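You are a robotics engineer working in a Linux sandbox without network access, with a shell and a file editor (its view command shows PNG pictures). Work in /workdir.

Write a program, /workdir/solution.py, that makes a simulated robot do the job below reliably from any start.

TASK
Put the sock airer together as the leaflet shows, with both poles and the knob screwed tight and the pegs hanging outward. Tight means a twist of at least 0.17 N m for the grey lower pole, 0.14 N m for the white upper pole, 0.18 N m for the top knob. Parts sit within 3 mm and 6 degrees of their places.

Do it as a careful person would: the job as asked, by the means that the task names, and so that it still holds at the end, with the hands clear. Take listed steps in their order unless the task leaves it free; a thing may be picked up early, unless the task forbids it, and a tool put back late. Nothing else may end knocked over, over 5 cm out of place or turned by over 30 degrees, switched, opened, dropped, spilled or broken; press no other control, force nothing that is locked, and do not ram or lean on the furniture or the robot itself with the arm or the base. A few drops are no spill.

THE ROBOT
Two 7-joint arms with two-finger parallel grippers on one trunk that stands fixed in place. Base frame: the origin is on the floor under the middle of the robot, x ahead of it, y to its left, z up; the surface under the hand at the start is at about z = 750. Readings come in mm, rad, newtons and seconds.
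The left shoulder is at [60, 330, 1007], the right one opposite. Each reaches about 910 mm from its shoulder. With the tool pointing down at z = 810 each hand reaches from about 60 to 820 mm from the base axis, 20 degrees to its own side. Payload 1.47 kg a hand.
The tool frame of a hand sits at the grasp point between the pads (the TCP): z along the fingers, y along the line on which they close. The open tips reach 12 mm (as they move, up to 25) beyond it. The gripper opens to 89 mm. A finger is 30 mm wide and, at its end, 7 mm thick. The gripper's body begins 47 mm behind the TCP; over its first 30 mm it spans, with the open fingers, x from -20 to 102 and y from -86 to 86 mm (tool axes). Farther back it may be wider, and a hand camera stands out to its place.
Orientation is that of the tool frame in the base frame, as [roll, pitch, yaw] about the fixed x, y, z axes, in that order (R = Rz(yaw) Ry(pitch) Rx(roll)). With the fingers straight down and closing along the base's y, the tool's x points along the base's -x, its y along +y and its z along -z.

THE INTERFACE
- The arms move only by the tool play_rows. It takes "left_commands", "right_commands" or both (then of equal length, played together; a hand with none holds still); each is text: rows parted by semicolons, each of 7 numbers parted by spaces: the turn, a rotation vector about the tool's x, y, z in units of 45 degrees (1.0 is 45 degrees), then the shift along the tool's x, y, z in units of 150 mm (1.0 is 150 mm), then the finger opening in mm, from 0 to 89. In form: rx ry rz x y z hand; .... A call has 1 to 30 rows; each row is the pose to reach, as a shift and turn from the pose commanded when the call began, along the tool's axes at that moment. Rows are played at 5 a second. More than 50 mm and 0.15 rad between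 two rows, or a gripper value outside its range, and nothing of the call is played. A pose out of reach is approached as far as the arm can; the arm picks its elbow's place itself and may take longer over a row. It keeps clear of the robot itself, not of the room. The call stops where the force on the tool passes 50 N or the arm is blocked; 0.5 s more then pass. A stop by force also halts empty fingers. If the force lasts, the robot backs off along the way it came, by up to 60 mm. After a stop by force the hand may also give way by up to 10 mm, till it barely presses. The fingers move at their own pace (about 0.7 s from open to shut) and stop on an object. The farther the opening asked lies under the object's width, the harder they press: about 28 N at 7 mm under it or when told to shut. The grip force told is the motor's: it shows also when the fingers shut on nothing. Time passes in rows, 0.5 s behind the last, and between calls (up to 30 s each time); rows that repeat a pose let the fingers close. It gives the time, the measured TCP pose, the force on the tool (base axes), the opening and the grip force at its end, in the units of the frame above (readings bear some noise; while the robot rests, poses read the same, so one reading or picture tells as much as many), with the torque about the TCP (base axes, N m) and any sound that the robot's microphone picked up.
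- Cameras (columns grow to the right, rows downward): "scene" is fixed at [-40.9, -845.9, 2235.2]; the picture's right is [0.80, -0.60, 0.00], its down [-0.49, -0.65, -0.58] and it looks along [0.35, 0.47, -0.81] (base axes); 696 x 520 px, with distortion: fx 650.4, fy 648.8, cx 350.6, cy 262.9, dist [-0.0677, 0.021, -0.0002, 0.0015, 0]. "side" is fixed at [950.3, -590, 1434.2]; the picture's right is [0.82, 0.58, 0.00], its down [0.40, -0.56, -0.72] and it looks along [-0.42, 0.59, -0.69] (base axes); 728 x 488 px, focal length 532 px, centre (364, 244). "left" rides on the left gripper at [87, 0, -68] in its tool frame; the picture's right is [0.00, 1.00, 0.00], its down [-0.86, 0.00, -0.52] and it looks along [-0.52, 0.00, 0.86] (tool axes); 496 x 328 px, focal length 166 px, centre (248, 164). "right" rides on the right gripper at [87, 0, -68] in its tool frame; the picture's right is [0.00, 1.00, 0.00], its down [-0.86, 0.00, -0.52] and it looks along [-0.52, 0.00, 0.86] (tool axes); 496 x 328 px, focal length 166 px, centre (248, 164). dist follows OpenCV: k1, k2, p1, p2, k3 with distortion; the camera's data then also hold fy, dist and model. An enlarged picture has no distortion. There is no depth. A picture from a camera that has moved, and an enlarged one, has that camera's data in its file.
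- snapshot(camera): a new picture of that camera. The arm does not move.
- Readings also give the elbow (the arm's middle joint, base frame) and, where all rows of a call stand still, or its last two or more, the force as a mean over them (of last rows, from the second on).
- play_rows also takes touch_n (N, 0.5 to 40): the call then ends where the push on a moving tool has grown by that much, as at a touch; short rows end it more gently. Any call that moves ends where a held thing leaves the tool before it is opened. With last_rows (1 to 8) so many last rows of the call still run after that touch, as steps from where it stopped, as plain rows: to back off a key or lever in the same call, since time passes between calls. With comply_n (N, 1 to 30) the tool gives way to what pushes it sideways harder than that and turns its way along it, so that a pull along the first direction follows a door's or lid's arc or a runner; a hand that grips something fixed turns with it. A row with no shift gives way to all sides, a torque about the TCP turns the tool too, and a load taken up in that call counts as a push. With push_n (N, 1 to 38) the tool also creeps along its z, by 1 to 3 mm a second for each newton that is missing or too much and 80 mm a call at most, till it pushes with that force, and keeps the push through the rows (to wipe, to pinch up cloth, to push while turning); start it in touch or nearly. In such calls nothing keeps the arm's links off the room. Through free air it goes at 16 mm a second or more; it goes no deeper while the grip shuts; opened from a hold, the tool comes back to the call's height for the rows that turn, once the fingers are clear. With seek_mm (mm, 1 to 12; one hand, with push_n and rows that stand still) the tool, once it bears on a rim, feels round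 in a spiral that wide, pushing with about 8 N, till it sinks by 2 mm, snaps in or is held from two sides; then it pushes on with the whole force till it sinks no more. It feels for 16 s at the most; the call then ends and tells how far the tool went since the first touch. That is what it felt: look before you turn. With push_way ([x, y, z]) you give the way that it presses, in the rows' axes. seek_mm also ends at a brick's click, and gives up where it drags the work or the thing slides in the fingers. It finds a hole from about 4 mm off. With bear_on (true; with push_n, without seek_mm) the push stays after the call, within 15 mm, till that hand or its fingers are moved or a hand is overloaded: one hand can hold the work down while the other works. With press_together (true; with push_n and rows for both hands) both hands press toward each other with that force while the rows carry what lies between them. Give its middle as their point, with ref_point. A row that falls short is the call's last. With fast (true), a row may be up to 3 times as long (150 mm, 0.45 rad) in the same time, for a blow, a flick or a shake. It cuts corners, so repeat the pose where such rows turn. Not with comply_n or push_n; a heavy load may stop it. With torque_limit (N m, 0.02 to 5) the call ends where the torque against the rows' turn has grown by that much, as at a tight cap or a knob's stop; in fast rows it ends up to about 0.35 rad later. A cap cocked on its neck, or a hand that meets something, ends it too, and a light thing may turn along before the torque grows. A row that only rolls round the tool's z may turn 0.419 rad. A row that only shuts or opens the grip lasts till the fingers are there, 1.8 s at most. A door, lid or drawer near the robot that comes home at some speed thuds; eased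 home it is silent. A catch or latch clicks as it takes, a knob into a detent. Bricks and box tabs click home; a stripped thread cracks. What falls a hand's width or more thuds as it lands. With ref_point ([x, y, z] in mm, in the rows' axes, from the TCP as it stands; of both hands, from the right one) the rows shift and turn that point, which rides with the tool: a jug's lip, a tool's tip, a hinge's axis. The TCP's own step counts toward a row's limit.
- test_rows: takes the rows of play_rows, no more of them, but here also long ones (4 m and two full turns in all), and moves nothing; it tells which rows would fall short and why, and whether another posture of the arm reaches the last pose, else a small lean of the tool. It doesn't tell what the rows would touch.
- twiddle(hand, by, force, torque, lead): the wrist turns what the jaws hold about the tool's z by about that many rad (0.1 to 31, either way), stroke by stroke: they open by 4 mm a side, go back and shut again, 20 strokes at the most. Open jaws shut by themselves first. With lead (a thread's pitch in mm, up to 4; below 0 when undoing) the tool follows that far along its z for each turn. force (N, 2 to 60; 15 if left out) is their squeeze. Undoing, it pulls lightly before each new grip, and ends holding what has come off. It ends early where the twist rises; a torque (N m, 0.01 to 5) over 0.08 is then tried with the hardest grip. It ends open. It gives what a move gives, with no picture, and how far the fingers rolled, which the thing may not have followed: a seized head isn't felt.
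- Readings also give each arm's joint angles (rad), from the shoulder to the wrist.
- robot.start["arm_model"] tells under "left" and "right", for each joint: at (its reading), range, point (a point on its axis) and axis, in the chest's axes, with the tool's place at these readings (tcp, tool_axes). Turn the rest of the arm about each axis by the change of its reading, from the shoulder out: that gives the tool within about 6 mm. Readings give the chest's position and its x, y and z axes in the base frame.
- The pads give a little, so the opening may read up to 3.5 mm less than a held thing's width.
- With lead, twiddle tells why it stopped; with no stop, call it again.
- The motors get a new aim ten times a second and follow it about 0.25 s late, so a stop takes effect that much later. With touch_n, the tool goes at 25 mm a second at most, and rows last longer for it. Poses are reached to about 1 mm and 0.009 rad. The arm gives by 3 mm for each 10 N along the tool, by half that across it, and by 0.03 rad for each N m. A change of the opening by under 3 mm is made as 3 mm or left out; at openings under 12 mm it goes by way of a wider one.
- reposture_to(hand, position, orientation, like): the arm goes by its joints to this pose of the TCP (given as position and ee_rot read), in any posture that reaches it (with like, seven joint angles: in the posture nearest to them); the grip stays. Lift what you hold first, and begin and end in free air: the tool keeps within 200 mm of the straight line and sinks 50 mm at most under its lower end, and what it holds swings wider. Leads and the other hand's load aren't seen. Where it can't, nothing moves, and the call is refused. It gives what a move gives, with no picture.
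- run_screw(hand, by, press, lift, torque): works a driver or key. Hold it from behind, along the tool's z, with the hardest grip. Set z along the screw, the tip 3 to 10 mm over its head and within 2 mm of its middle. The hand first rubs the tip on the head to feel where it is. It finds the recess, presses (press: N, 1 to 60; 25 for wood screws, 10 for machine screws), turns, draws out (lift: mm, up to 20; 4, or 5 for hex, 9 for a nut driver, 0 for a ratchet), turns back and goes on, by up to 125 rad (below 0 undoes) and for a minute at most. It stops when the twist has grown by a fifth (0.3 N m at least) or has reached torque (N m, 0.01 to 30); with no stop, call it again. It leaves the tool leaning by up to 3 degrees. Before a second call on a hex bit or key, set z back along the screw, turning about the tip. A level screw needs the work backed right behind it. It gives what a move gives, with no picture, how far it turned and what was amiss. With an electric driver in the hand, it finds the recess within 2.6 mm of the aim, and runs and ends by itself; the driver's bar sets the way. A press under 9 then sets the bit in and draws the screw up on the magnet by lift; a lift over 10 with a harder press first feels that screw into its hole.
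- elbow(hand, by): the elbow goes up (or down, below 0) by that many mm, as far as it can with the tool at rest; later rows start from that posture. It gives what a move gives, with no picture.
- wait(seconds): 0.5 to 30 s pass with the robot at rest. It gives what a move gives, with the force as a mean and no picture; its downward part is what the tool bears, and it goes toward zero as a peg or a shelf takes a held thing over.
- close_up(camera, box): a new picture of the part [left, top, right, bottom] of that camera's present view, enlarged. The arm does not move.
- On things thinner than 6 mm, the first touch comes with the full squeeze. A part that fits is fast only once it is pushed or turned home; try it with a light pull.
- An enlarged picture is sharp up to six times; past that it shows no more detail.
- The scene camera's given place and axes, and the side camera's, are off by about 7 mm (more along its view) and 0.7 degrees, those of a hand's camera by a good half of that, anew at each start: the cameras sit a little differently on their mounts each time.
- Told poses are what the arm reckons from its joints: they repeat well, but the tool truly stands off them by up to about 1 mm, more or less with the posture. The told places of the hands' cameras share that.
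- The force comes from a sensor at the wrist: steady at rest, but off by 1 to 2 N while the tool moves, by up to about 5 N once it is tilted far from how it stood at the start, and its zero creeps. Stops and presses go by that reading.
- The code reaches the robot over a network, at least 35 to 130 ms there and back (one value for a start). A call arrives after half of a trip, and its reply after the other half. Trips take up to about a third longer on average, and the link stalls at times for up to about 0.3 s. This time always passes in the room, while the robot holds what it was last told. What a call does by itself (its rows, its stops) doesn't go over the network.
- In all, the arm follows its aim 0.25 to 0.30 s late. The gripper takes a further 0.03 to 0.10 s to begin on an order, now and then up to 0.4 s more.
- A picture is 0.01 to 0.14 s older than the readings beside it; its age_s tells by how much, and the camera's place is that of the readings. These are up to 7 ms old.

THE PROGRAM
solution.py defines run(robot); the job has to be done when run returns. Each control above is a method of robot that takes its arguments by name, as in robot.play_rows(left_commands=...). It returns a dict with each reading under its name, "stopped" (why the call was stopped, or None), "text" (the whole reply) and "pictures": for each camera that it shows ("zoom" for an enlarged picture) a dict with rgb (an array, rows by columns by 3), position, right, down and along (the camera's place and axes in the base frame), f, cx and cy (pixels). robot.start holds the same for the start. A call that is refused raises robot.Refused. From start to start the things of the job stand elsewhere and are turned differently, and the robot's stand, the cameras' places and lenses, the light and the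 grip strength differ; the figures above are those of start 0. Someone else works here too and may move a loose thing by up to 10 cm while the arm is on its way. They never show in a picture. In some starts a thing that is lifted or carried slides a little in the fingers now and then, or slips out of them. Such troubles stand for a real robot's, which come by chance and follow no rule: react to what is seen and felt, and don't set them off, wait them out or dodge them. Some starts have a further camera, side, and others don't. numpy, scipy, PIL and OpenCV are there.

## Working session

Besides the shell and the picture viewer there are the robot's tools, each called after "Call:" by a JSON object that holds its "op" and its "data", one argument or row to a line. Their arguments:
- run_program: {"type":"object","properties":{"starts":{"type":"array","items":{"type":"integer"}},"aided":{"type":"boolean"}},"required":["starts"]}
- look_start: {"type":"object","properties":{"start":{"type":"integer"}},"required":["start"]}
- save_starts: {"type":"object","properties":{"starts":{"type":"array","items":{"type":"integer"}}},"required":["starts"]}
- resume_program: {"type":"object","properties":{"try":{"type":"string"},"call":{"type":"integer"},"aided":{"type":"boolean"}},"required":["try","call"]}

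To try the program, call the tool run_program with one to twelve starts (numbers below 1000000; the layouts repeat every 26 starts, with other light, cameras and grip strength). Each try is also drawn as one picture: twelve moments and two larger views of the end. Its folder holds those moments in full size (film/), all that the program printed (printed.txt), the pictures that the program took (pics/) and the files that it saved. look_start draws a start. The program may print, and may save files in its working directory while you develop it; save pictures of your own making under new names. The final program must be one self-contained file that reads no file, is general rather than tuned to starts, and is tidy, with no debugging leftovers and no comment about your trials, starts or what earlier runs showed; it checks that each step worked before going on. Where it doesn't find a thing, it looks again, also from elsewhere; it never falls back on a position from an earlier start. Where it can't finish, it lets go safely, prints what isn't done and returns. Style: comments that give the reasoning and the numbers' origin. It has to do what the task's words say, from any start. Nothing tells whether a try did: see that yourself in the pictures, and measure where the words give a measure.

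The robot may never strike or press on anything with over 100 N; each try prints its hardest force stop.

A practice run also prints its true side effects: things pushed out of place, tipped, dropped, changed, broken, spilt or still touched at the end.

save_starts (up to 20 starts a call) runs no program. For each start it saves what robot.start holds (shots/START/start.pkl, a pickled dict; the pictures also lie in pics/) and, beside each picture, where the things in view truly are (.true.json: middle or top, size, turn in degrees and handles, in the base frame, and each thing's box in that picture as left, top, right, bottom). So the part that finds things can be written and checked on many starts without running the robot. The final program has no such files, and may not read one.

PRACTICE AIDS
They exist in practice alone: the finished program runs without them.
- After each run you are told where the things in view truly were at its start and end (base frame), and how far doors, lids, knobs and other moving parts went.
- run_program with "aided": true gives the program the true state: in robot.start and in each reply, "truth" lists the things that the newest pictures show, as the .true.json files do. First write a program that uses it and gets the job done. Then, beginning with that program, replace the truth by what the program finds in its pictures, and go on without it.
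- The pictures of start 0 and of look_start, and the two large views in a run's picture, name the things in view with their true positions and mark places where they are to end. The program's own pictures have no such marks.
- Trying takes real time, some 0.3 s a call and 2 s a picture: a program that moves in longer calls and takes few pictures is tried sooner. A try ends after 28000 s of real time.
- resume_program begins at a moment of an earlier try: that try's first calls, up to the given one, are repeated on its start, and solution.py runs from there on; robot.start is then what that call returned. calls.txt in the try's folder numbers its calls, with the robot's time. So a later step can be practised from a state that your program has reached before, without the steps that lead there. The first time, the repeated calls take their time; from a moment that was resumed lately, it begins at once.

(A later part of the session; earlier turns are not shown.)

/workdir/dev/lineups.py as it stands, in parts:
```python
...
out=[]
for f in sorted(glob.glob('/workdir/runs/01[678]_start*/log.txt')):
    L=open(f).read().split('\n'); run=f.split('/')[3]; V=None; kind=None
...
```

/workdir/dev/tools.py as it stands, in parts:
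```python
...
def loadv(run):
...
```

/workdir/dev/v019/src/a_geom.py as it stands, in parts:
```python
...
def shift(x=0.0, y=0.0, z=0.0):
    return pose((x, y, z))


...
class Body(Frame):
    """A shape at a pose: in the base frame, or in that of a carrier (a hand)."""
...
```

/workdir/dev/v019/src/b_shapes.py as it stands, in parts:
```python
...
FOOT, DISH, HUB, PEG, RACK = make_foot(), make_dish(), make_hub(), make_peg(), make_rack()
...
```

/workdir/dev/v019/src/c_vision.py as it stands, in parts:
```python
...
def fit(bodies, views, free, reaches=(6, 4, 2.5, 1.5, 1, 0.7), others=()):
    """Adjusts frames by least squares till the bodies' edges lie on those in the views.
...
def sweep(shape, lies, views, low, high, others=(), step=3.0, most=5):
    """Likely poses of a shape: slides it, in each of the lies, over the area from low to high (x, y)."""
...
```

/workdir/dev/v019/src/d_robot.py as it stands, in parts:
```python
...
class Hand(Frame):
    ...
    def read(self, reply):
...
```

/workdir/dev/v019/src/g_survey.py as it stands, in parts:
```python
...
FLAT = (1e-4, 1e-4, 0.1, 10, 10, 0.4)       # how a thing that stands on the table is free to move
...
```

View /workdir/pics/b.png

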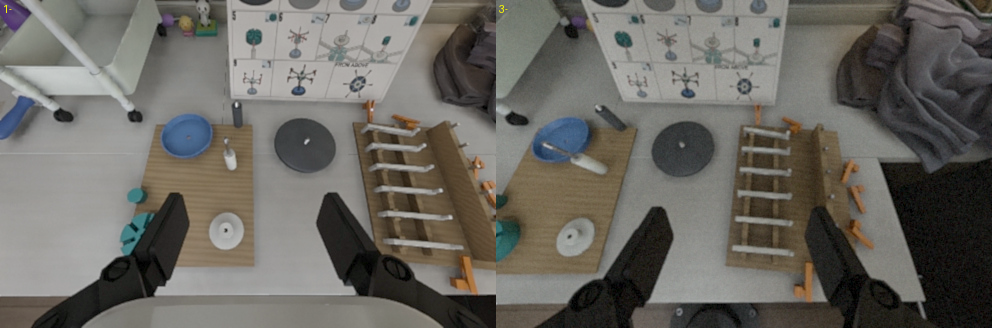

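View /workdir/pics/a.png

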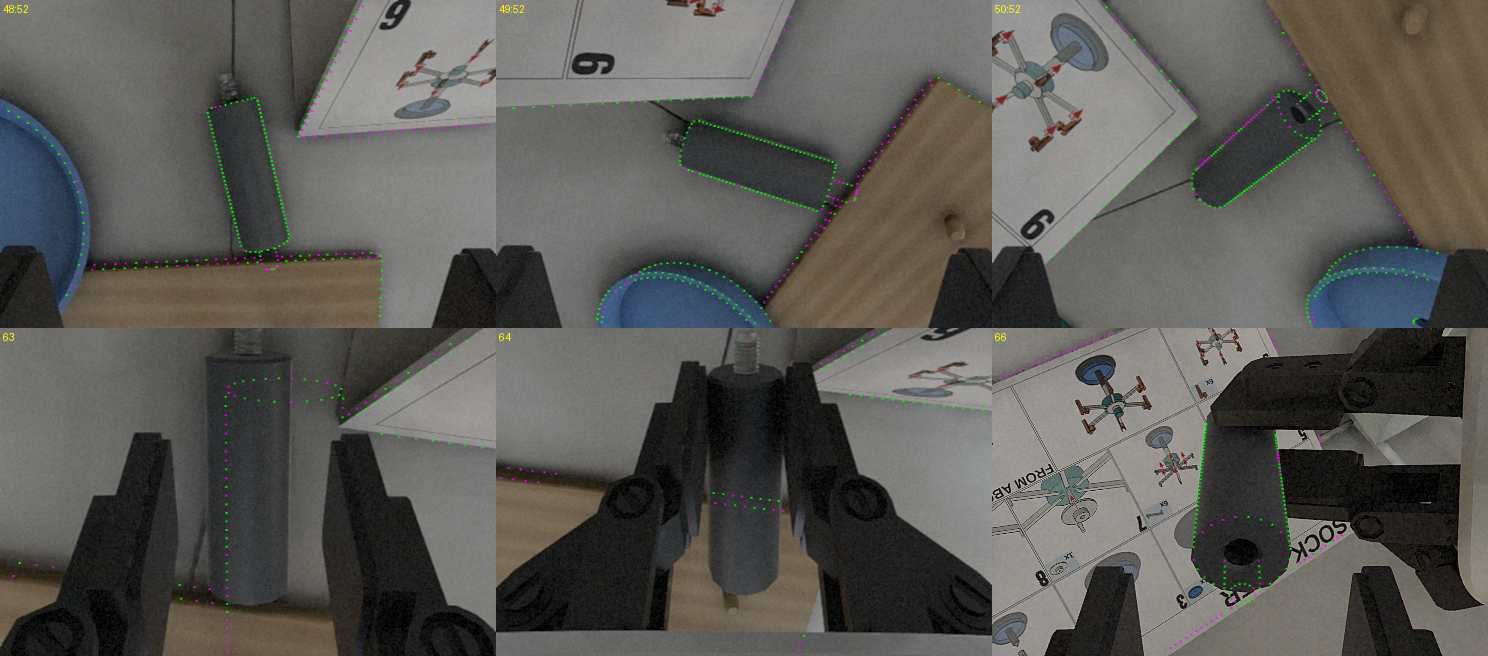

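```bash
cd /workdir; sed -n 225,250p src/c_vision.py; cat > /tmp/a5.py <<'E'
exec(open('/workdir/dev/tools.py').read())
V=loadv('019_start157'); views=[V[1](),V[3]()]
for s,T in sweep(FOOT,[shift(z=750)],views,(400,-300),(850,300),(),5,most=5):
    b=Body(FOOT,T); q=fit([b],views,{b:FLAT},(12,9,6,4,3,2)); print(round(s,2),T[:3,3],q,b.T[:3,3])
for v in views:
    b=Body(FOOT,shift(677,2,750)); print(fit([b],[v],{b:FLAT},(12,9,6,4,3,2)),b.T[:3,3])
E
python /tmp/a5.py; for a in "156 880 960" "160 955 1075" "162 850 910" "171 1000 1075"; do set -- $a; echo == $1; N=60 W=170 ./rng 019_start$1 $2 $3 | grep "FIT\|lined\|proud"; done
```

```text
def sweep(shape, lies, views, low, high, others=(), step=3.0, most=5):
    """Likely poses of a shape: slides it, in each of the lies, over the area from low to high (x, y)."""
    grid, found = lattice((-8 * step, -8 * step, 0), (8 * step, 8 * step, 0), step).reshape(-1, 1, 3), []
    for x, y in itertools.product(*(np.arange(a + 8 * step, b + 8 * step, 17 * step) for a, b in zip(low, high))):
        near = grid + (x, y, TABLE_Z + 15)
        if shape.tint in ("teal", "blue") and max(sample(v.tint(shape.tint), v.project(near)).max() for v in views) < 0.5:
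            continue
        sharpest = best_views(views, near.mean(0) + (8 * step + shape.radius) * circle(8)) if shape.radius < PART_RADIUS else views
        for T in shift(x, y) @ np.array(lies):
            score = contrast(shape, T, sharpest, others, step, grid)
            found.append((score.max(), pose(grid[score.argmax(), 0]) @ T))
    found.sort(key=lambda f: -f[0])
    return found[:most]


def carve(shape, views, middle, span, others, most=10):
    """Likely poses, in any lie, of a brightly tinted shape within span of middle.

    Each point of space scores by how many of the views show the tint there. Random poses are
    bred till the shape's inside covers the best-scoring points.
    """
    random, step = np.random.default_rng(0), shape.radius / 20
    low, high = middle - span - shape.radius, middle + span + shape.radius
    low[2] = max(low[2], TABLE_Z - 2 * step)
    space = lattice(low, high, step)
    points, worth = space.reshape(-1, 3), 0.0
0.87 [675.   5. 750.] 0.3269689724200322 [675.56   3.22 750.18]
0.65 [700. 305. 750.] 0.3109898662620027 [701.73 305.15 749.93]
0.5 [695. 290. 750.] 0.2974238864038096 [692.5  290.96 749.96]
0.45 [ 585. -180.  750.] 0.2866556824848314 [ 583.78 -182.28  749.99]
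0.43 [ 535. -180.  750.] 0.35329341162953803 [ 537.52 -181.75  750.16]
0.8595678943359492 [679.6    0.28 749.73]
0.8607198677952624 [670.41   7.31 749.95]
== 156
882 p182 proud [0.13 0.23 -0.75] [1.7 0.3 3.]
906 p188 FIT right peg [-120. 0. 185.] T([321.94 64.64 915.47] [25.1 133.1 -10.4])
917 p191 lined up 3 0.89 T([-0.07 -0.45 -0.5] [0.2 -0. 0.9]) base 0.97 T([-0. -0.04 0.04] [-0. -0.9 -0.7]) 750.46
920 p191 proud [-0. 0.12 11.49] [2.1 0.5 1.3]
924 p192 FIT right peg [-120. 0. 185.] T([321.84 67.34 916.38] [27. 132.7 -10.9])
936 p195 lined up 3 0.94 T([-0.3 -0.57 -0.14] [0.4 0.2 1.2]) base 0.96 T([-0.23 -0.02 -0.14] [-0.6 -0. 0.3]) 750.43
940 p195 proud [-0.64 0.38 -1.55] [2.6 0.3 1.5]
== 160
957 p202 FIT right peg [-60. 103.92 185.] T([387.97 67.49 917.97] [69.2 119.8 -28.4])
974 p205 lined up 3 0.92 T([1.13 0.15 0.14] [0.2 -1.1 0.7]) base 0.98 T([0.19 -0.06 0.01] [-0.2 -0.6 -0.4]) 750.17
983 p205 proud [-0.1 0.19 12.02] [-0.6 -0.8 1.]
987 p206 FIT right peg [-60. 103.92 185.] T([389.65 70.67 917.43] [69.4 118.5 -29.6])
993 p209 lined up 3 0.92 T([1.39 -0.31 0.68] [0. -1.3 0.7]) base 0.98 T([0.01 -0.02 0.16] [-0.1 -0.5 -0.4]) 750.49
1000 p209 proud [0.46 -0.21 12.27] [-0.9 -0.9 1.1]
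1004 p210 FIT right peg [-60. 103.92 185.] T([389.78 70.82 917.59] [69.6 118.3 -29.8])
1010 p213 lined up 3 0.92 T([1.17 -0.2 0.81] [-0.1 -1.4 0.5]) base 0.98 T([0.05 0.01 0.2] [-0.1 -0.4 -0.2]) 750.49
1015 p213 proud [0.27 -0.4 12.48] [-0.7 -0.9 -0.4]
1019 p214 FIT right peg [-60. 103.92 185.] T([389.57 70.48 917.55] [69.1 118.5 -29.7])
1025 p217 lined up 3 0.92 T([0.77 0.13 1.79] [-0. -2.2 0.1]) base 0.97 T([0.1 0. 0.26] [-0.3 -0.5 -0.5]) 750.41
1034 p217 proud [0.62 1.95 12.51] [-0.6 -0.9 1.1]
1038 p218 FIT right peg [-60. 103.92 185.] T([389.93 70.55 915.74] [68.5 117.8 -30.1])
1044 p221 lined up 3 0.91 T([1.2 -0.08 1.76] [-0.2 -2.1 0.2]) base 0.98 T([0.11 0.01 0.28] [-0.2 -0.4 -0.5]) 750.42
1054 p221 proud [-1.32 -0.78 -2.04] [-0.6 -1. 0.6]
== 162
854 p169 FIT right peg [60. -103.92 185.] T([536.19 -160.07 961.75] [-115.2 -138.2 0.1])
870 p172 lined up 3 0.93 T([-0.08 -0.25 1.] [0.4 -0.1 0.3]) base 0.90 T([1.13 0.07 -0.29] [-0.2 -0. -0.3]) 748.70
875 p175 lined up 3 0.95 T([-0.48 -0.05 1.16] [0.6 -0.2 0.3]) base 0.86 T([0.62 -0.02 -0.33] [-0.9 -0.1 -0.2]) 748.82
884 p175 proud [0.2 0.06 15.72] [0.4 0.2 1.2]
888 p176 FIT right peg [60. -103.92 185.] T([545.52 -160.53 959.26] [-114.1 -138.7 0.2])
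902 p179 lined up 3 0.96 T([-0.34 -0.14 0.62] [0. 0.1 0.3]) base 0.89 T([0.02 0.14 0.39] [0.7 -0.6 -0.1]) 749.97
== 171
1014 p218 FIT right peg [-120. 0. 185.] T([329.53 105.73 916.14] [32.3 131.8 -12.9])
1025 p221 lined up 3 0.89 T([-0.5 0.12 -0.24] [0.3 -0.2 -0.5]) base 0.94 T([0. -0.03 0.14] [-0.2 -0.6 -0.6]) 750.65
1030 p221 proud [0.34 0.38 11.87] [-0.7 -0.5 1.6]
1034 p222 FIT right peg [-120. 0. 185.] T([329.35 108.1 915.89] [32.5 131.4 -13.])
1039 p225 lined up 3 0.91 T([0.21 0.29 0.63] [0.4 1.9 -1.]) base 0.95 T([-0.12 -0.02 0.18] [-0.2 -0.7 -0.7]) 750.47
1048 p225 proud [0.32 0.05 11.81] [-0.6 -0.3 2.1]
1052 p226 FIT right peg [-120. 0. 185.] T([329.15 108.16 916.26] [32.6 133.6 -12.2])
1062 p229 lined up 3 0.92 T([0.85 -0.17 1.36] [0.4 3.5 0.5]) base 0.95 T([0.48 -0.01 0.05] [-0.5 -0.1 0.2]) 750.17
1066 p229 proud [0.24 -0.66 -1.2] [-0.9 -0.3 2.6]
```

```bash
cd /workdir; sed -i 's/01\[678\]_start/019_start/; s/\[:22\]/[:16]/' dev/lineups.py && python dev/lineups.py; ./sv 019_start160 202:205 203:205 204:205 206- 207- 208-
```

```text
0 019_start156 191 [0, 44, 44] 11.49 1.3 [-0.0, -0.04, 0.04, -0.0, -0.9, -0.7]
0 019_start160 205 [0, 60, 60] 12.02 1.0 [0.19, -0.06, 0.01, -0.2, -0.6, -0.4]
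0 019_start160 209 [0, 58, 58] 12.27 1.1 [0.01, -0.02, 0.16, -0.1, -0.5, -0.4]
0 019_start160 213 [0, 60, 60] 12.48 -0.4 [0.05, 0.01, 0.2, -0.1, -0.4, -0.2]
0 019_start160 217 [0, 59, 59] 12.51 1.1 [0.1, 0.0, 0.26, -0.3, -0.5, -0.5]
0 019_start160 221 [0, 60, 60] -2.04 -0.2 [0.11, 0.01, 0.28, -0.2, -0.4, -0.5]
0 019_start171 221 [0, 59, 59] 11.87 1.6 [0.0, -0.03, 0.14, -0.2, -0.6, -0.6]
0 019_start171 225 [0, 62, 62] 11.81 2.1 [-0.12, -0.02, 0.18, -0.2, -0.7, -0.7]
25 019_start166 220 [0, 62, 53] -1.39 -0.8 [0.04, -0.07, -0.07, -0.9, -0.1, 0.1]
28 019_start167 241 [0, 68, 53] -0.3 -0.5 [-0.06, 0.02, -0.23, -0.0, -0.0, 0.1]
28 019_start176 205 [0, 53, 61] -0.78 -1.9 [0.01, -0.05, 0.06, -0.0, -0.1, 0.1]
30 019_start160 196 [0, 61, 63] -0.81 -0.4 [-0.02, 0.04, -0.05, 0.9, -0.0, -0.0]
34 019_start166 199 [33, 68, 68] -0.62 -0.2 [0.02, -0.03, -0.24, 0.2, -0.3, 0.2]
49 019_start159 236 [0, 48, 62] -0.27 -2.4 [0.34, 0.06, -0.11, -0.2, -0.1, -0.1]
49 019_start166 211 [0, 62, 61] -0.9 0.5 [0.09, -0.03, -0.07, -0.4, -0.3, -0.0]
50 019_start156 195 [0, 49, 62] -1.55 0.0 [-0.23, -0.02, -0.14, -0.6, -0.0, 0.3]
68 [ 0. 50. 71. 83.]
```

View /workdir/pics/a.png

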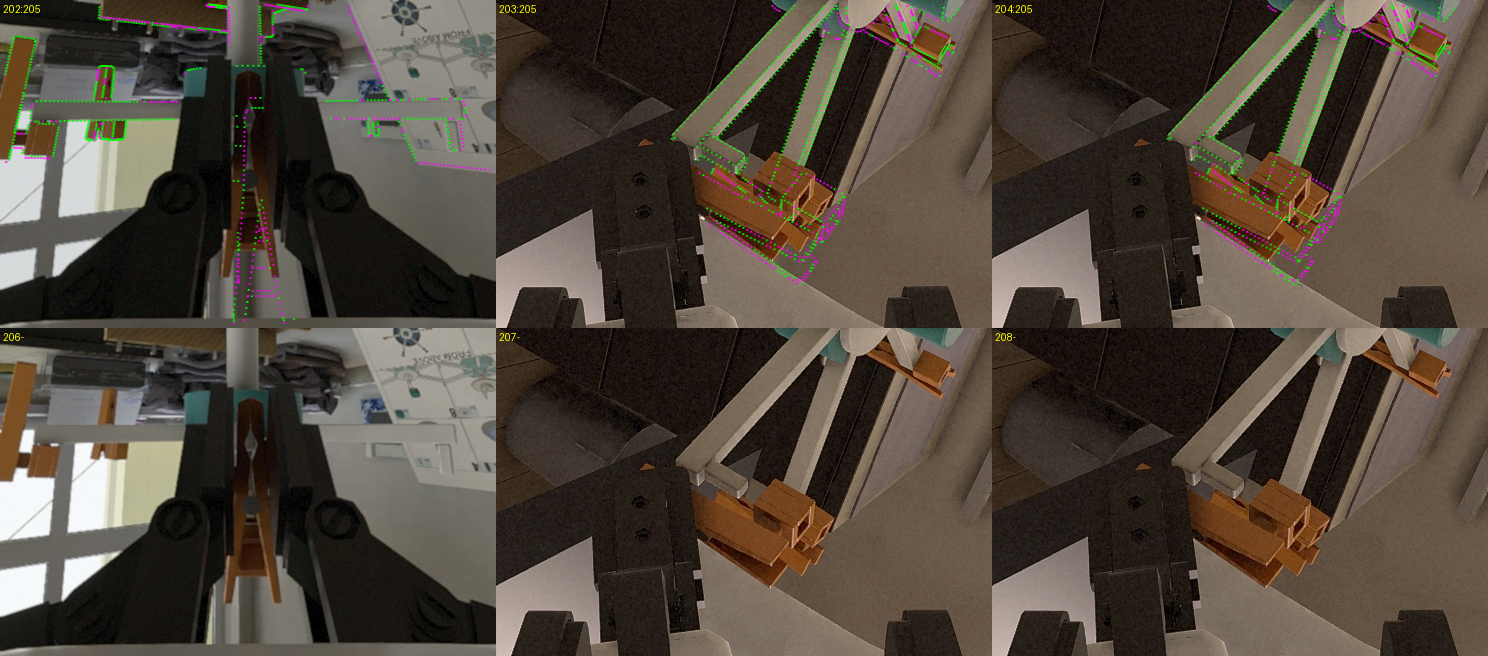

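```bash
cd /workdir; wc -l src/*; cat src/g_survey.py
```

```text
   321 src/a_geom.py
   123 src/b_shapes.py
   338 src/c_vision.py
   213 src/d_robot.py
   204 src/e_scene.py
    93 src/f_grasps.py
   305 src/g_survey.py
   265 src/h_handle.py
   435 src/z_job.py
  2297 total
# ----------------------------------------------------------------------------------------
# Finding things.
# ----------------------------------------------------------------------------------------
FLAT = (1e-4, 1e-4, 0.1, 10, 10, 0.4)       # how a thing that stands on the table is free to move
FINE = (6, 4, 3, 2, 1.5, 1, 0.7)            # mm within which edges are looked for, round by round
# Shares of a shape's edges that are found: about 0.9 where it is, under 0.5 where it is not.
SURE, LIKELY, DOUBTFUL = 0.88, 0.7, 0.55


def white_balance(rgb):
    """Gains that turn the table grey: it makes up most of the pixels that are nearly so."""
    pixels = rgb[40:200, 100:400].reshape(-1, 3).astype(float) + 1
    pixels = pixels[(pixels.min(1) > 0.72 * pixels.max(1)) & (pixels.mean(1) > min(60, np.median(pixels)))]
    return 1 / np.median(pixels / pixels.mean(1)[:, None], 0) if len(pixels) else 1.0


def find_flat(shape, views, low, high, yaws=(0,), step=6.0):
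    """The likeliest place of a thing that stands on the table, between low and high (x, y)."""
    def best(starts, reaches):
        return max((Body(shape, T) for T in starts), key=lambda body: fit([body], views, {body: FLAT}, reaches))

    lies = [shift(z=TABLE_Z) @ turn(yaw * DEG * Z) for yaw in yaws]
    rough = best([T for _, T in sweep(shape, lies, views, low, high, (), step, most=3)], (12, 9, 6, 4, 3, 2))
    return best([pose(6 * way) @ rough.T for way in (0 * X, X, -X, Y, -Y)], (4, 3, 2, 1.5))     # a shadow's edge may have caught it


def lies_of(shape, fallen):
    """How a part may rest, upright or fallen, at a height halfway between the table's and a board's."""
    turns = [turn(fallen * np.pi * X)] * (shape is not ARM)
    if fallen and shape not in (DISH, DISC):
        sides = [turn(np.pi / 2 * X)] + [turn(-np.pi / 2 * X), turn(10 * DEG * Y)] * (shape is ARM)     # the last, on its hook
        turns += [turn(yaw * DEG * Z) @ side for yaw in range(0, 360, 12) for side in sides]
    return [shift(z=TABLE_Z + BOARD_THICK / 2 - Body(shape, T).lowest) @ T for T in (T @ pose(-shape.middle) for T in turns)]


def shakes_of(shape):
    """Changes of pose from which a fit is begun anew, in case it has settled on the wrong edges."""
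    yaws = {HUB: range(0, 60, 10), PEG: (0, 30, -30, 60, -60)}.get(shape, [0])
    spins = [about(shape.middle, turn(yaw * DEG * Z)) for yaw in yaws]
    return spins + [T for way in (Z, -Z, X, -X, Y, -Y) for T in (about(shape.middle, turn(8 / shape.radius * way)), pose(5 * way))]


def arm_by_its_ends(T, views, others):
    """An arm's bar fits much as well rolled over, end for end or slid along. Of these poses, gives that
    in which its hook and its post stand out most, and its twin with the two exchanged."""
    middle, along, across = np.array([50, 0, 4.9]), T[:3, 0], unit(cross(Z, T[:3, 0]))
    slides = np.outer(np.arange(-30, 31, 1.5), along)
    turns = [frame_zy(apply(T, middle), cross(along, across), across) @ turn(yaw * DEG * Z) @ turn(roll * DEG * X) @ pose(-middle)
             for yaw in (0, 180) for roll in range(0, 360, 30)]
    scores = np.array([contrast(ARM_ENDS, turned, views, others, 2, slides[:, None]) for turned in turns])
    i, j = np.unravel_index(scores.argmax(), scores.shape)
    return [pose(slides[j]) @ turns[i] @ about(middle, turn(over * Y)) for over in (0, np.pi)]


def knob_by_its_hole(T, views):
    """A knob's outline fits as well end for end. Of the two poses, gives that with a dark spot where the hole is."""
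    def darkness(T):
        spots = apply(T, np.vstack([2 * circle(8), 10 * circle(8)]))
        facing = [view for view in views if angle(view.eye - T[:3, 3], -T[:3, 2]) < 70 * DEG and not view.hidden(spots).any()]
        return sum(0.8 - np.divide(*sample(view.smooth + 1, view.project(spots)).reshape(2, -1).mean(1)) for view in facing)

    return max((T, T @ about(KNOB.middle, turn(np.pi * X))), key=darkness)


class Survey(Scene):
    def measure(self, body, views, starts=None, slack=None):
        """Fits one body, from as many of the starts as it takes, and gives the fit's quality.
        Of fits that are about equally good, that from the earliest start counts.

        Views from a single station hardly tell depth, so there the body stays near its start.
        """
        slack = slack or ((0.15, 5) if len({view.station for view in views}) > 1 else (0.005, 0.3))
        others = [other for other in self.things + self.held
                  if other is not body and norm(other.middle - body.middle) < other.shape.radius + 200]
        results = []
        for body.T in starts or [body.T @ shake for shake in shakes_of(body.shape)]:
            results.append((fit([body], views, {body: slack}, FINE, others), body.T))
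            if body.quality > SURE + 0.06 * (body.shape is HUB):        # its outline fits at any turn
                break
        best = max(quality for quality, _ in results)
        body.quality, body.T = next(result for result in results if result[0] > best - (0.04 if body.shape is not HUB else 1e-6))
        return body.quality

    def measure_flat(self, body, views):
        """Fits a loose part by sliding and turning it as it lies, and gives the fit's quality."""
        ground = Frame(pose(body.middle))
        body.ride_on(ground)
        rise = 0.1 if views[1:] else STATION_SLACK[1]       # a lone station cannot drift, so the part does instead
        fit([body], views, {ground: (0.005, 0.005, 0.1, 10, 10, rise)}, FINE, self.things)
        body.ride_on(None)
        return body.quality

    def lay_down(self, body, views):
        """Takes a part into the list of loose ones. Its height, which pictures tell least well, is
        evened to what it lies on."""
        under = body.corners * (1, 1, 0) + (TABLE_Z + BOARD_THICK / 2) * Z
        boarded = np.minimum(self.board.distance(under), self.rack.distance(under)) < 0
        drop = min(body.lowest - TABLE_Z - BOARD_THICK * boarded, key=abs)
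        if abs(drop) < 6 and not (body.shape is ARM and body.T[2, 2] > 0.9):
            body.T = shift(z=-drop) @ body.T
            self.measure_flat(body, views)
        self.loose.append(body)
        note("found", body)  #DEV

    def overviews(self, hand, aside=0.0):
        """Views over one hand's half of the table from three places, each with enlarged tiles."""
        views, y = [], (self.board.T[1, 3] + self.rack.T[1, 3]) / 2 - 30
        for x, out, z, lean in ((470, 130, 1100, 14), (620, 280, 1080, 0), (450, 400, 1100, 14)):
            if wide := self.overview(hand, (x - abs(aside) / 2, y + hand.sign * (out + aside), z), lean):
                views += sum((hand.look((x, y + hand.sign * (270 + aside), TABLE_Z), 135) for x in (470, 700)), wide)
        return views

    def find_fixtures(self, views):
        """Finds the leaflet behind the foot, the board on its left and the rack on its right, in wide views."""
        y = self.airer.T[1, 3]
        left, right = ([view for view in views if view.mount is hand.mount and view.f < 1.2 * FOCAL] for hand in self.hands)
        leaflet = find_flat(LEAFLET, left[:2] + right[:2], (650, y - 250), (1000, y + 250), range(-32, 33, 4))
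        self.board = find_flat(BOARD, left, (420, y + 150), (750, y + 450), range(-12, 13, 3))
        self.rack = find_flat(RACK, right, (420, y - 350), (750, y - 80), range(-12, 13, 3))
        note(leaflet, self.board, self.rack)  #DEV
        return [leaflet, self.board, self.rack, Body(TROLLEY, pose(self.board.T[:3, 3])), Body(LAUNDRY, pose(self.rack.T[:3, 3]))]

    def first_look(self):
        """Finds the foot, and roughly the fixtures, in one view of each hand; gives the views."""
        views, self.fixtures = [], [Body(UNSURVEYED, shift(z=TABLE_Z))]
        for hand in self.hands:
            hand.line(shift(z=max(0, 1090 - hand.T[2, 3])) @ hand.T)
            self.go_home(hand)
        for hand in self.hands:
            if not (wide := self.overview(hand, (480, 140 * hand.sign, 1120), 22)):
                raise Trouble(f"the {hand.side} hand does not get over the table")
            hand.gains = hand.gains * white_balance(wide[0].rgb)
            views += hand.look()
        self.airer.T = pose(find_flat(FOOT, views, (400, -300), (850, 300), step=5).T[:3, 3])
        self.fitted = [Body(FOOT, np.eye(4), self.airer)]
        self.fixtures += self.find_fixtures(views)
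        return views

    def calibrate(self):
        """Finds how the cameras sit on the hands, from views of the foot and of the fingertips."""
        foot, views, tips = self.fitted[0], [], []
        for hand in self.hands:
            for roll, bearing, lean in ((0, 180, 42), (-100, 130, 35), (-50, 180, 8), (30, 110, 42), (110, 190, 25)):
                for less in (1, 0.7, 0.4):
                    slant = (35 + less * (lean - 35)) * DEG     # 280 mm up, the fingers clear the poles
                    T = gaze(foot.middle, 280 / np.cos(slant), np.pi + hand.sign * less * (bearing - 180) * DEG,
                             slant, hand.sign * roll * less * DEG)
                    if self.visit(hand, T, hand.chain.posture(T, swivels=[0.0]), 12):
                        views += hand.look(foot.middle, 85) + hand.look(foot.middle, 20)
                        break
            self.overview(hand, foot.middle + (-170, 0, 290), 0)
            for opening, sides in ((30, [0]), (WIDE_OPEN, [-47, 47])):
                hand.fingers(opening)
                seen = [view for y in sides for view in hand.look(apply(hand.T, (0, y, tip_of(opening) - 14)), 26)]
                for view in seen:
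                    view.own, view.station = [], Frame(shift(1e4 * (1 + len(tips))))
                    tips.append(Body(fingertips(hand.width), view.station.T))
                views += seen
        free = {hand.mount: (0.005, 2.5) for hand in self.hands} | {self.airer: (1e-4, 1e-4, 1e-4, 10, 10, 0.3)}
        free |= {view.station: STATION_SLACK for view in views if view.own}
        fit([foot, *tips], views, free, (10, 8, 6, 4, 3, 2, 1.5, 1, 1, 0.7))
        note("calibrated", len(views), foot, [round(float(b.quality), 2) for b in tips], *[inv(CAMERA_MOUNT) @ h.mount.T for h in self.hands])  #DEV

    def missing(self, shape):
        return (6 if shape in (ARM, PEG) else 1) - sum(body.shape is shape for body in self.loose + self.fitted + self.held)

    def racked_arm(self, x, views):
        """The best fit of an arm in the rack's notch at x, in which it may have swung and slid."""
        arm = Body(ARM, self.rack.T @ shift(x, 50.5, 27.7 + TABLE_Z - self.rack.T[2, 3]) @ turn(-90 * DEG * Z))
        near = best_views(views, arm.corners)
        for changes in ([about(17 * X, turn(yaw * DEG * Z)) for yaw in (0, 4, -4, 8, -8)], map(shift, (0, 4, -4, 9, -9))):
            arm = max((Body(ARM, arm.T @ change) for change in changes), key=lambda arm: self.measure_flat(arm, near))
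        return arm

    def guesses(self, shape, views, low, high, fallen):
        """Fits of a shape wherever the views suggest it between low and high (x, y)."""
        if shape is PEG:
            return [] if fallen else find_tinted(PEG, views, low, high, self.things, self.missing(PEG) + 1)
        if shape is ARM and not fallen:
            return [self.racked_arm(x, views) for x in range(-125, 126, 50)]
        lies, parts = lies_of(shape, fallen), self.loose + self.fitted
        places = sweep(shape, lies, views, low, high, parts, most=10 if fallen else 4)
        for base, height in ((self.rack, 24), (self.fitted[0], 15)) if fallen else ():      # on the rails, or in the dish
            raised = [shift(z=height) @ T for T in lies + lies_of(shape, False)]
            places += sweep(shape, raised, views, *np.clip([base.corners.min(0)[:2], base.corners.max(0)[:2]], low, high), parts)
        bodies = [Body(shape, T) for _, T in places]
        for body in bodies:
            self.measure(body, best_views(views, body.corners), [body.T])
        bodies = sorted(bodies, key=lambda body: -body.quality)[:6]
        for body in bodies:
            near = best_views(views, body.corners)
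            self.measure(body, near)
            if shape is ARM:
                self.measure(body, near, arm_by_its_ends(body.T, near, parts))
            if shape is KNOB:
                body.T = knob_by_its_hole(body.T, near)
        return bodies

    def plausible(self, body, views):
        """Whether a fit is good, rests on something, and is neither a known part nor a fold of the laundry."""
        parts, spot = self.loose + self.fitted, np.array([[*body.middle[:2], TABLE_Z + 10]])
        # Wood grain and shadows can give a plain shape most of its edges, but not its contrast as well.
        clear = body.shape is PEG or body.quality + contrast(body.shape, body.T, best_views(views, body.corners), parts)[0] > 1.1
        return (body.quality > DOUBTFUL and clear and body.lowest > TABLE_Z - 6 and self.gap([body], self.things, 9) < 8
                and all(other.distance(body.middle[None])[0] > 1 and body.gap(other, 1) > -3.5 for other in parts)
                and all(room.distance(spot)[0] > 0 for room in self.fixtures if room.shape is LAUNDRY))

    def find(self, shape, views, low, high):
        """Adds the parts of a shape that the views show between low and high (x, y) to the loose ones.
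        Unless it is sure of them standing, it tries them fallen as well, which takes far longer."""
        wide, low = max(high - low) > 100, np.maximum(low, self.rack.T[:2, 3] + TABLE_CORNER - (15, 60))
        standing, fallen = self.guesses(shape, views, low, high, False), []
        sure = LIKELY if shape is ARM else 0.8      # a round part on its head fits fairly well upright
        if sum(body.quality > sure and self.plausible(body, views) for body in standing) < self.missing(shape):
            fallen = self.guesses(shape, views, low, high, True)
        for body in sorted(standing + fallen, key=lambda body: 0.05 * (body in fallen) - body.quality):
            if self.missing(shape) and self.plausible(body, views):
                self.lay_down(body, best_views(views, body.corners))
                if wide and (body.quality < LIKELY or body in fallen):
                    self.unsure.append(body)

    def take_stock(self, hand, shapes, views):
        """Looks for parts in the overviews of one hand's half of the table."""
        middle = (self.board if hand is self.left else self.rack).middle[:2]
        for shape in shapes if views else ():
            self.find(shape, views, middle - (230, 310), middle + (340, 310))

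    def look_for(self, shape, spot, span):
        """Looks for a part within span of a spot, from three sides."""
        spot = np.array([*spot[:2], TABLE_Z + 15])
        views = self.look_round(self.hands_for(spot)[0], spot, span + shape.radius, 3, 190 + span, spread=40)
        if len(views) > 1 and self.missing(shape):
            self.find(shape, views, spot[:2] - span, spot[:2] + span)

    def look_closer(self):
        """Looks again at parts that, seen from afar, might as well lie another way round."""
        while self.unsure:
            body = self.unsure.pop()
            if body in self.loose:
                self.loose.remove(body)
                self.look_for(body.shape, body.middle, 35)

    def search(self, shape):
        """Looks for a part all over the table, then again from elsewhere, and at last close up, patch by patch."""
        def found():
            self.look_closer()
            return any(body.shape is shape for body in self.loose)

        order = -1 if shape in (ARM, PEG) else 1        # those come from the right
        for aside, hand in itertools.product((0, -90), self.hands[::order]):
            self.take_stock(hand, [shape], self.overviews(hand, aside))
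            if found():
                return
        patches = lattice(self.rack.T[:2, 3] - (90, 140), self.board.T[:2, 3] + (190, 90), 160).reshape(-1, 2)
        for patch in sorted(patches, key=lambda patch: -order * patch[1]):
            self.look_for(shape, patch, 95)
            if found():
                return
        raise Impasse(f"the {shape.name} is nowhere to be seen")

    def lose(self, body):
        """Strikes a part from the scene, as it is not where it was thought to be."""
        note("LOST", body)  #DEV
        self.last_seen.append((body.shape, body.middle))
        self.loose, self.fitted = ([other for other in bodies if other is not body] for bodies in (self.loose, self.fitted))
        for hand in self.hands:
            hand.held = None if hand.held is body else hand.held

    def refit_airer(self, views, blockers=()):
        """Follows the airer, which may have slid a little, and its hub, which turns freely at first.
        It counts as there if one of its parts shows clearly. White edges are easily mistaken, while
        of the foot little but a dark stud on a dark ground shows under the dish."""
        blockers = [*blockers, *self.fitted, *self.held]
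        wheel = [body for body in self.fitted if body.shape in (HUB, ARM)]
        start, results = shift(z=TABLE_Z - self.airer.T[2, 3]) @ self.airer.T, []
        for yaw in sorted(range(-30, 31, 5), key=abs) if wheel else ():
            self.airer.T = start @ turn(yaw * DEG * Z)
            results.append((fit(wheel, views, {self.airer: FLAT}, (6, 4, 2, 1.5, 1), blockers) - abs(yaw) / 1000, self.airer.T))
            if results[-1][0] > (0.75 if wheel[2:] else 0.92):
                break
        self.airer.T = max(results, key=lambda result: result[0], default=(0, start))[1]
        parts = [body for body in self.fitted if body.shape is not PEG]
        fit(parts, views, {self.airer: FLAT}, FINE[3:] if wheel else FINE, blockers)
        found = any(body.quality > (0.4 if body.shape is FOOT else LIKELY if body.shape.tint == "white" else DOUBTFUL)
                    for body in parts)
        if not found:
            self.airer.T = start
        note("airer", found, self.airer.T, len(results), [round(float(b.quality), 2) for b in parts])  #DEV
        return found

    def find_airer(self):
        """Finds the airer anew by its foot, from high enough to clear it wherever it stands."""
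        middle, far = self.airer.T[:3, 3], round(320 + self.fitted[-1].middle[2] - TABLE_Z)
        for span, hand in itertools.product((130, 260), self.hands[::1 if middle[1] > 0 else -1]):
            views = self.look_round(hand.other if hand.held else hand, middle, span + 40, 3, far, self.fitted,
                                    leans=(12, 30), spread=30)
            if views:
                foot = find_flat(FOOT, views, middle[:2] - span, middle[:2] + span, step=4)
                self.airer.T = shift(*foot.T[:2, 3] - self.airer.T[:2, 3]) @ self.airer.T
                if self.refit_airer(views):
                    return
        self.airer.T = pose(middle, self.airer.T[:3, :3])
        raise Trouble("the airer is not to be seen")
```

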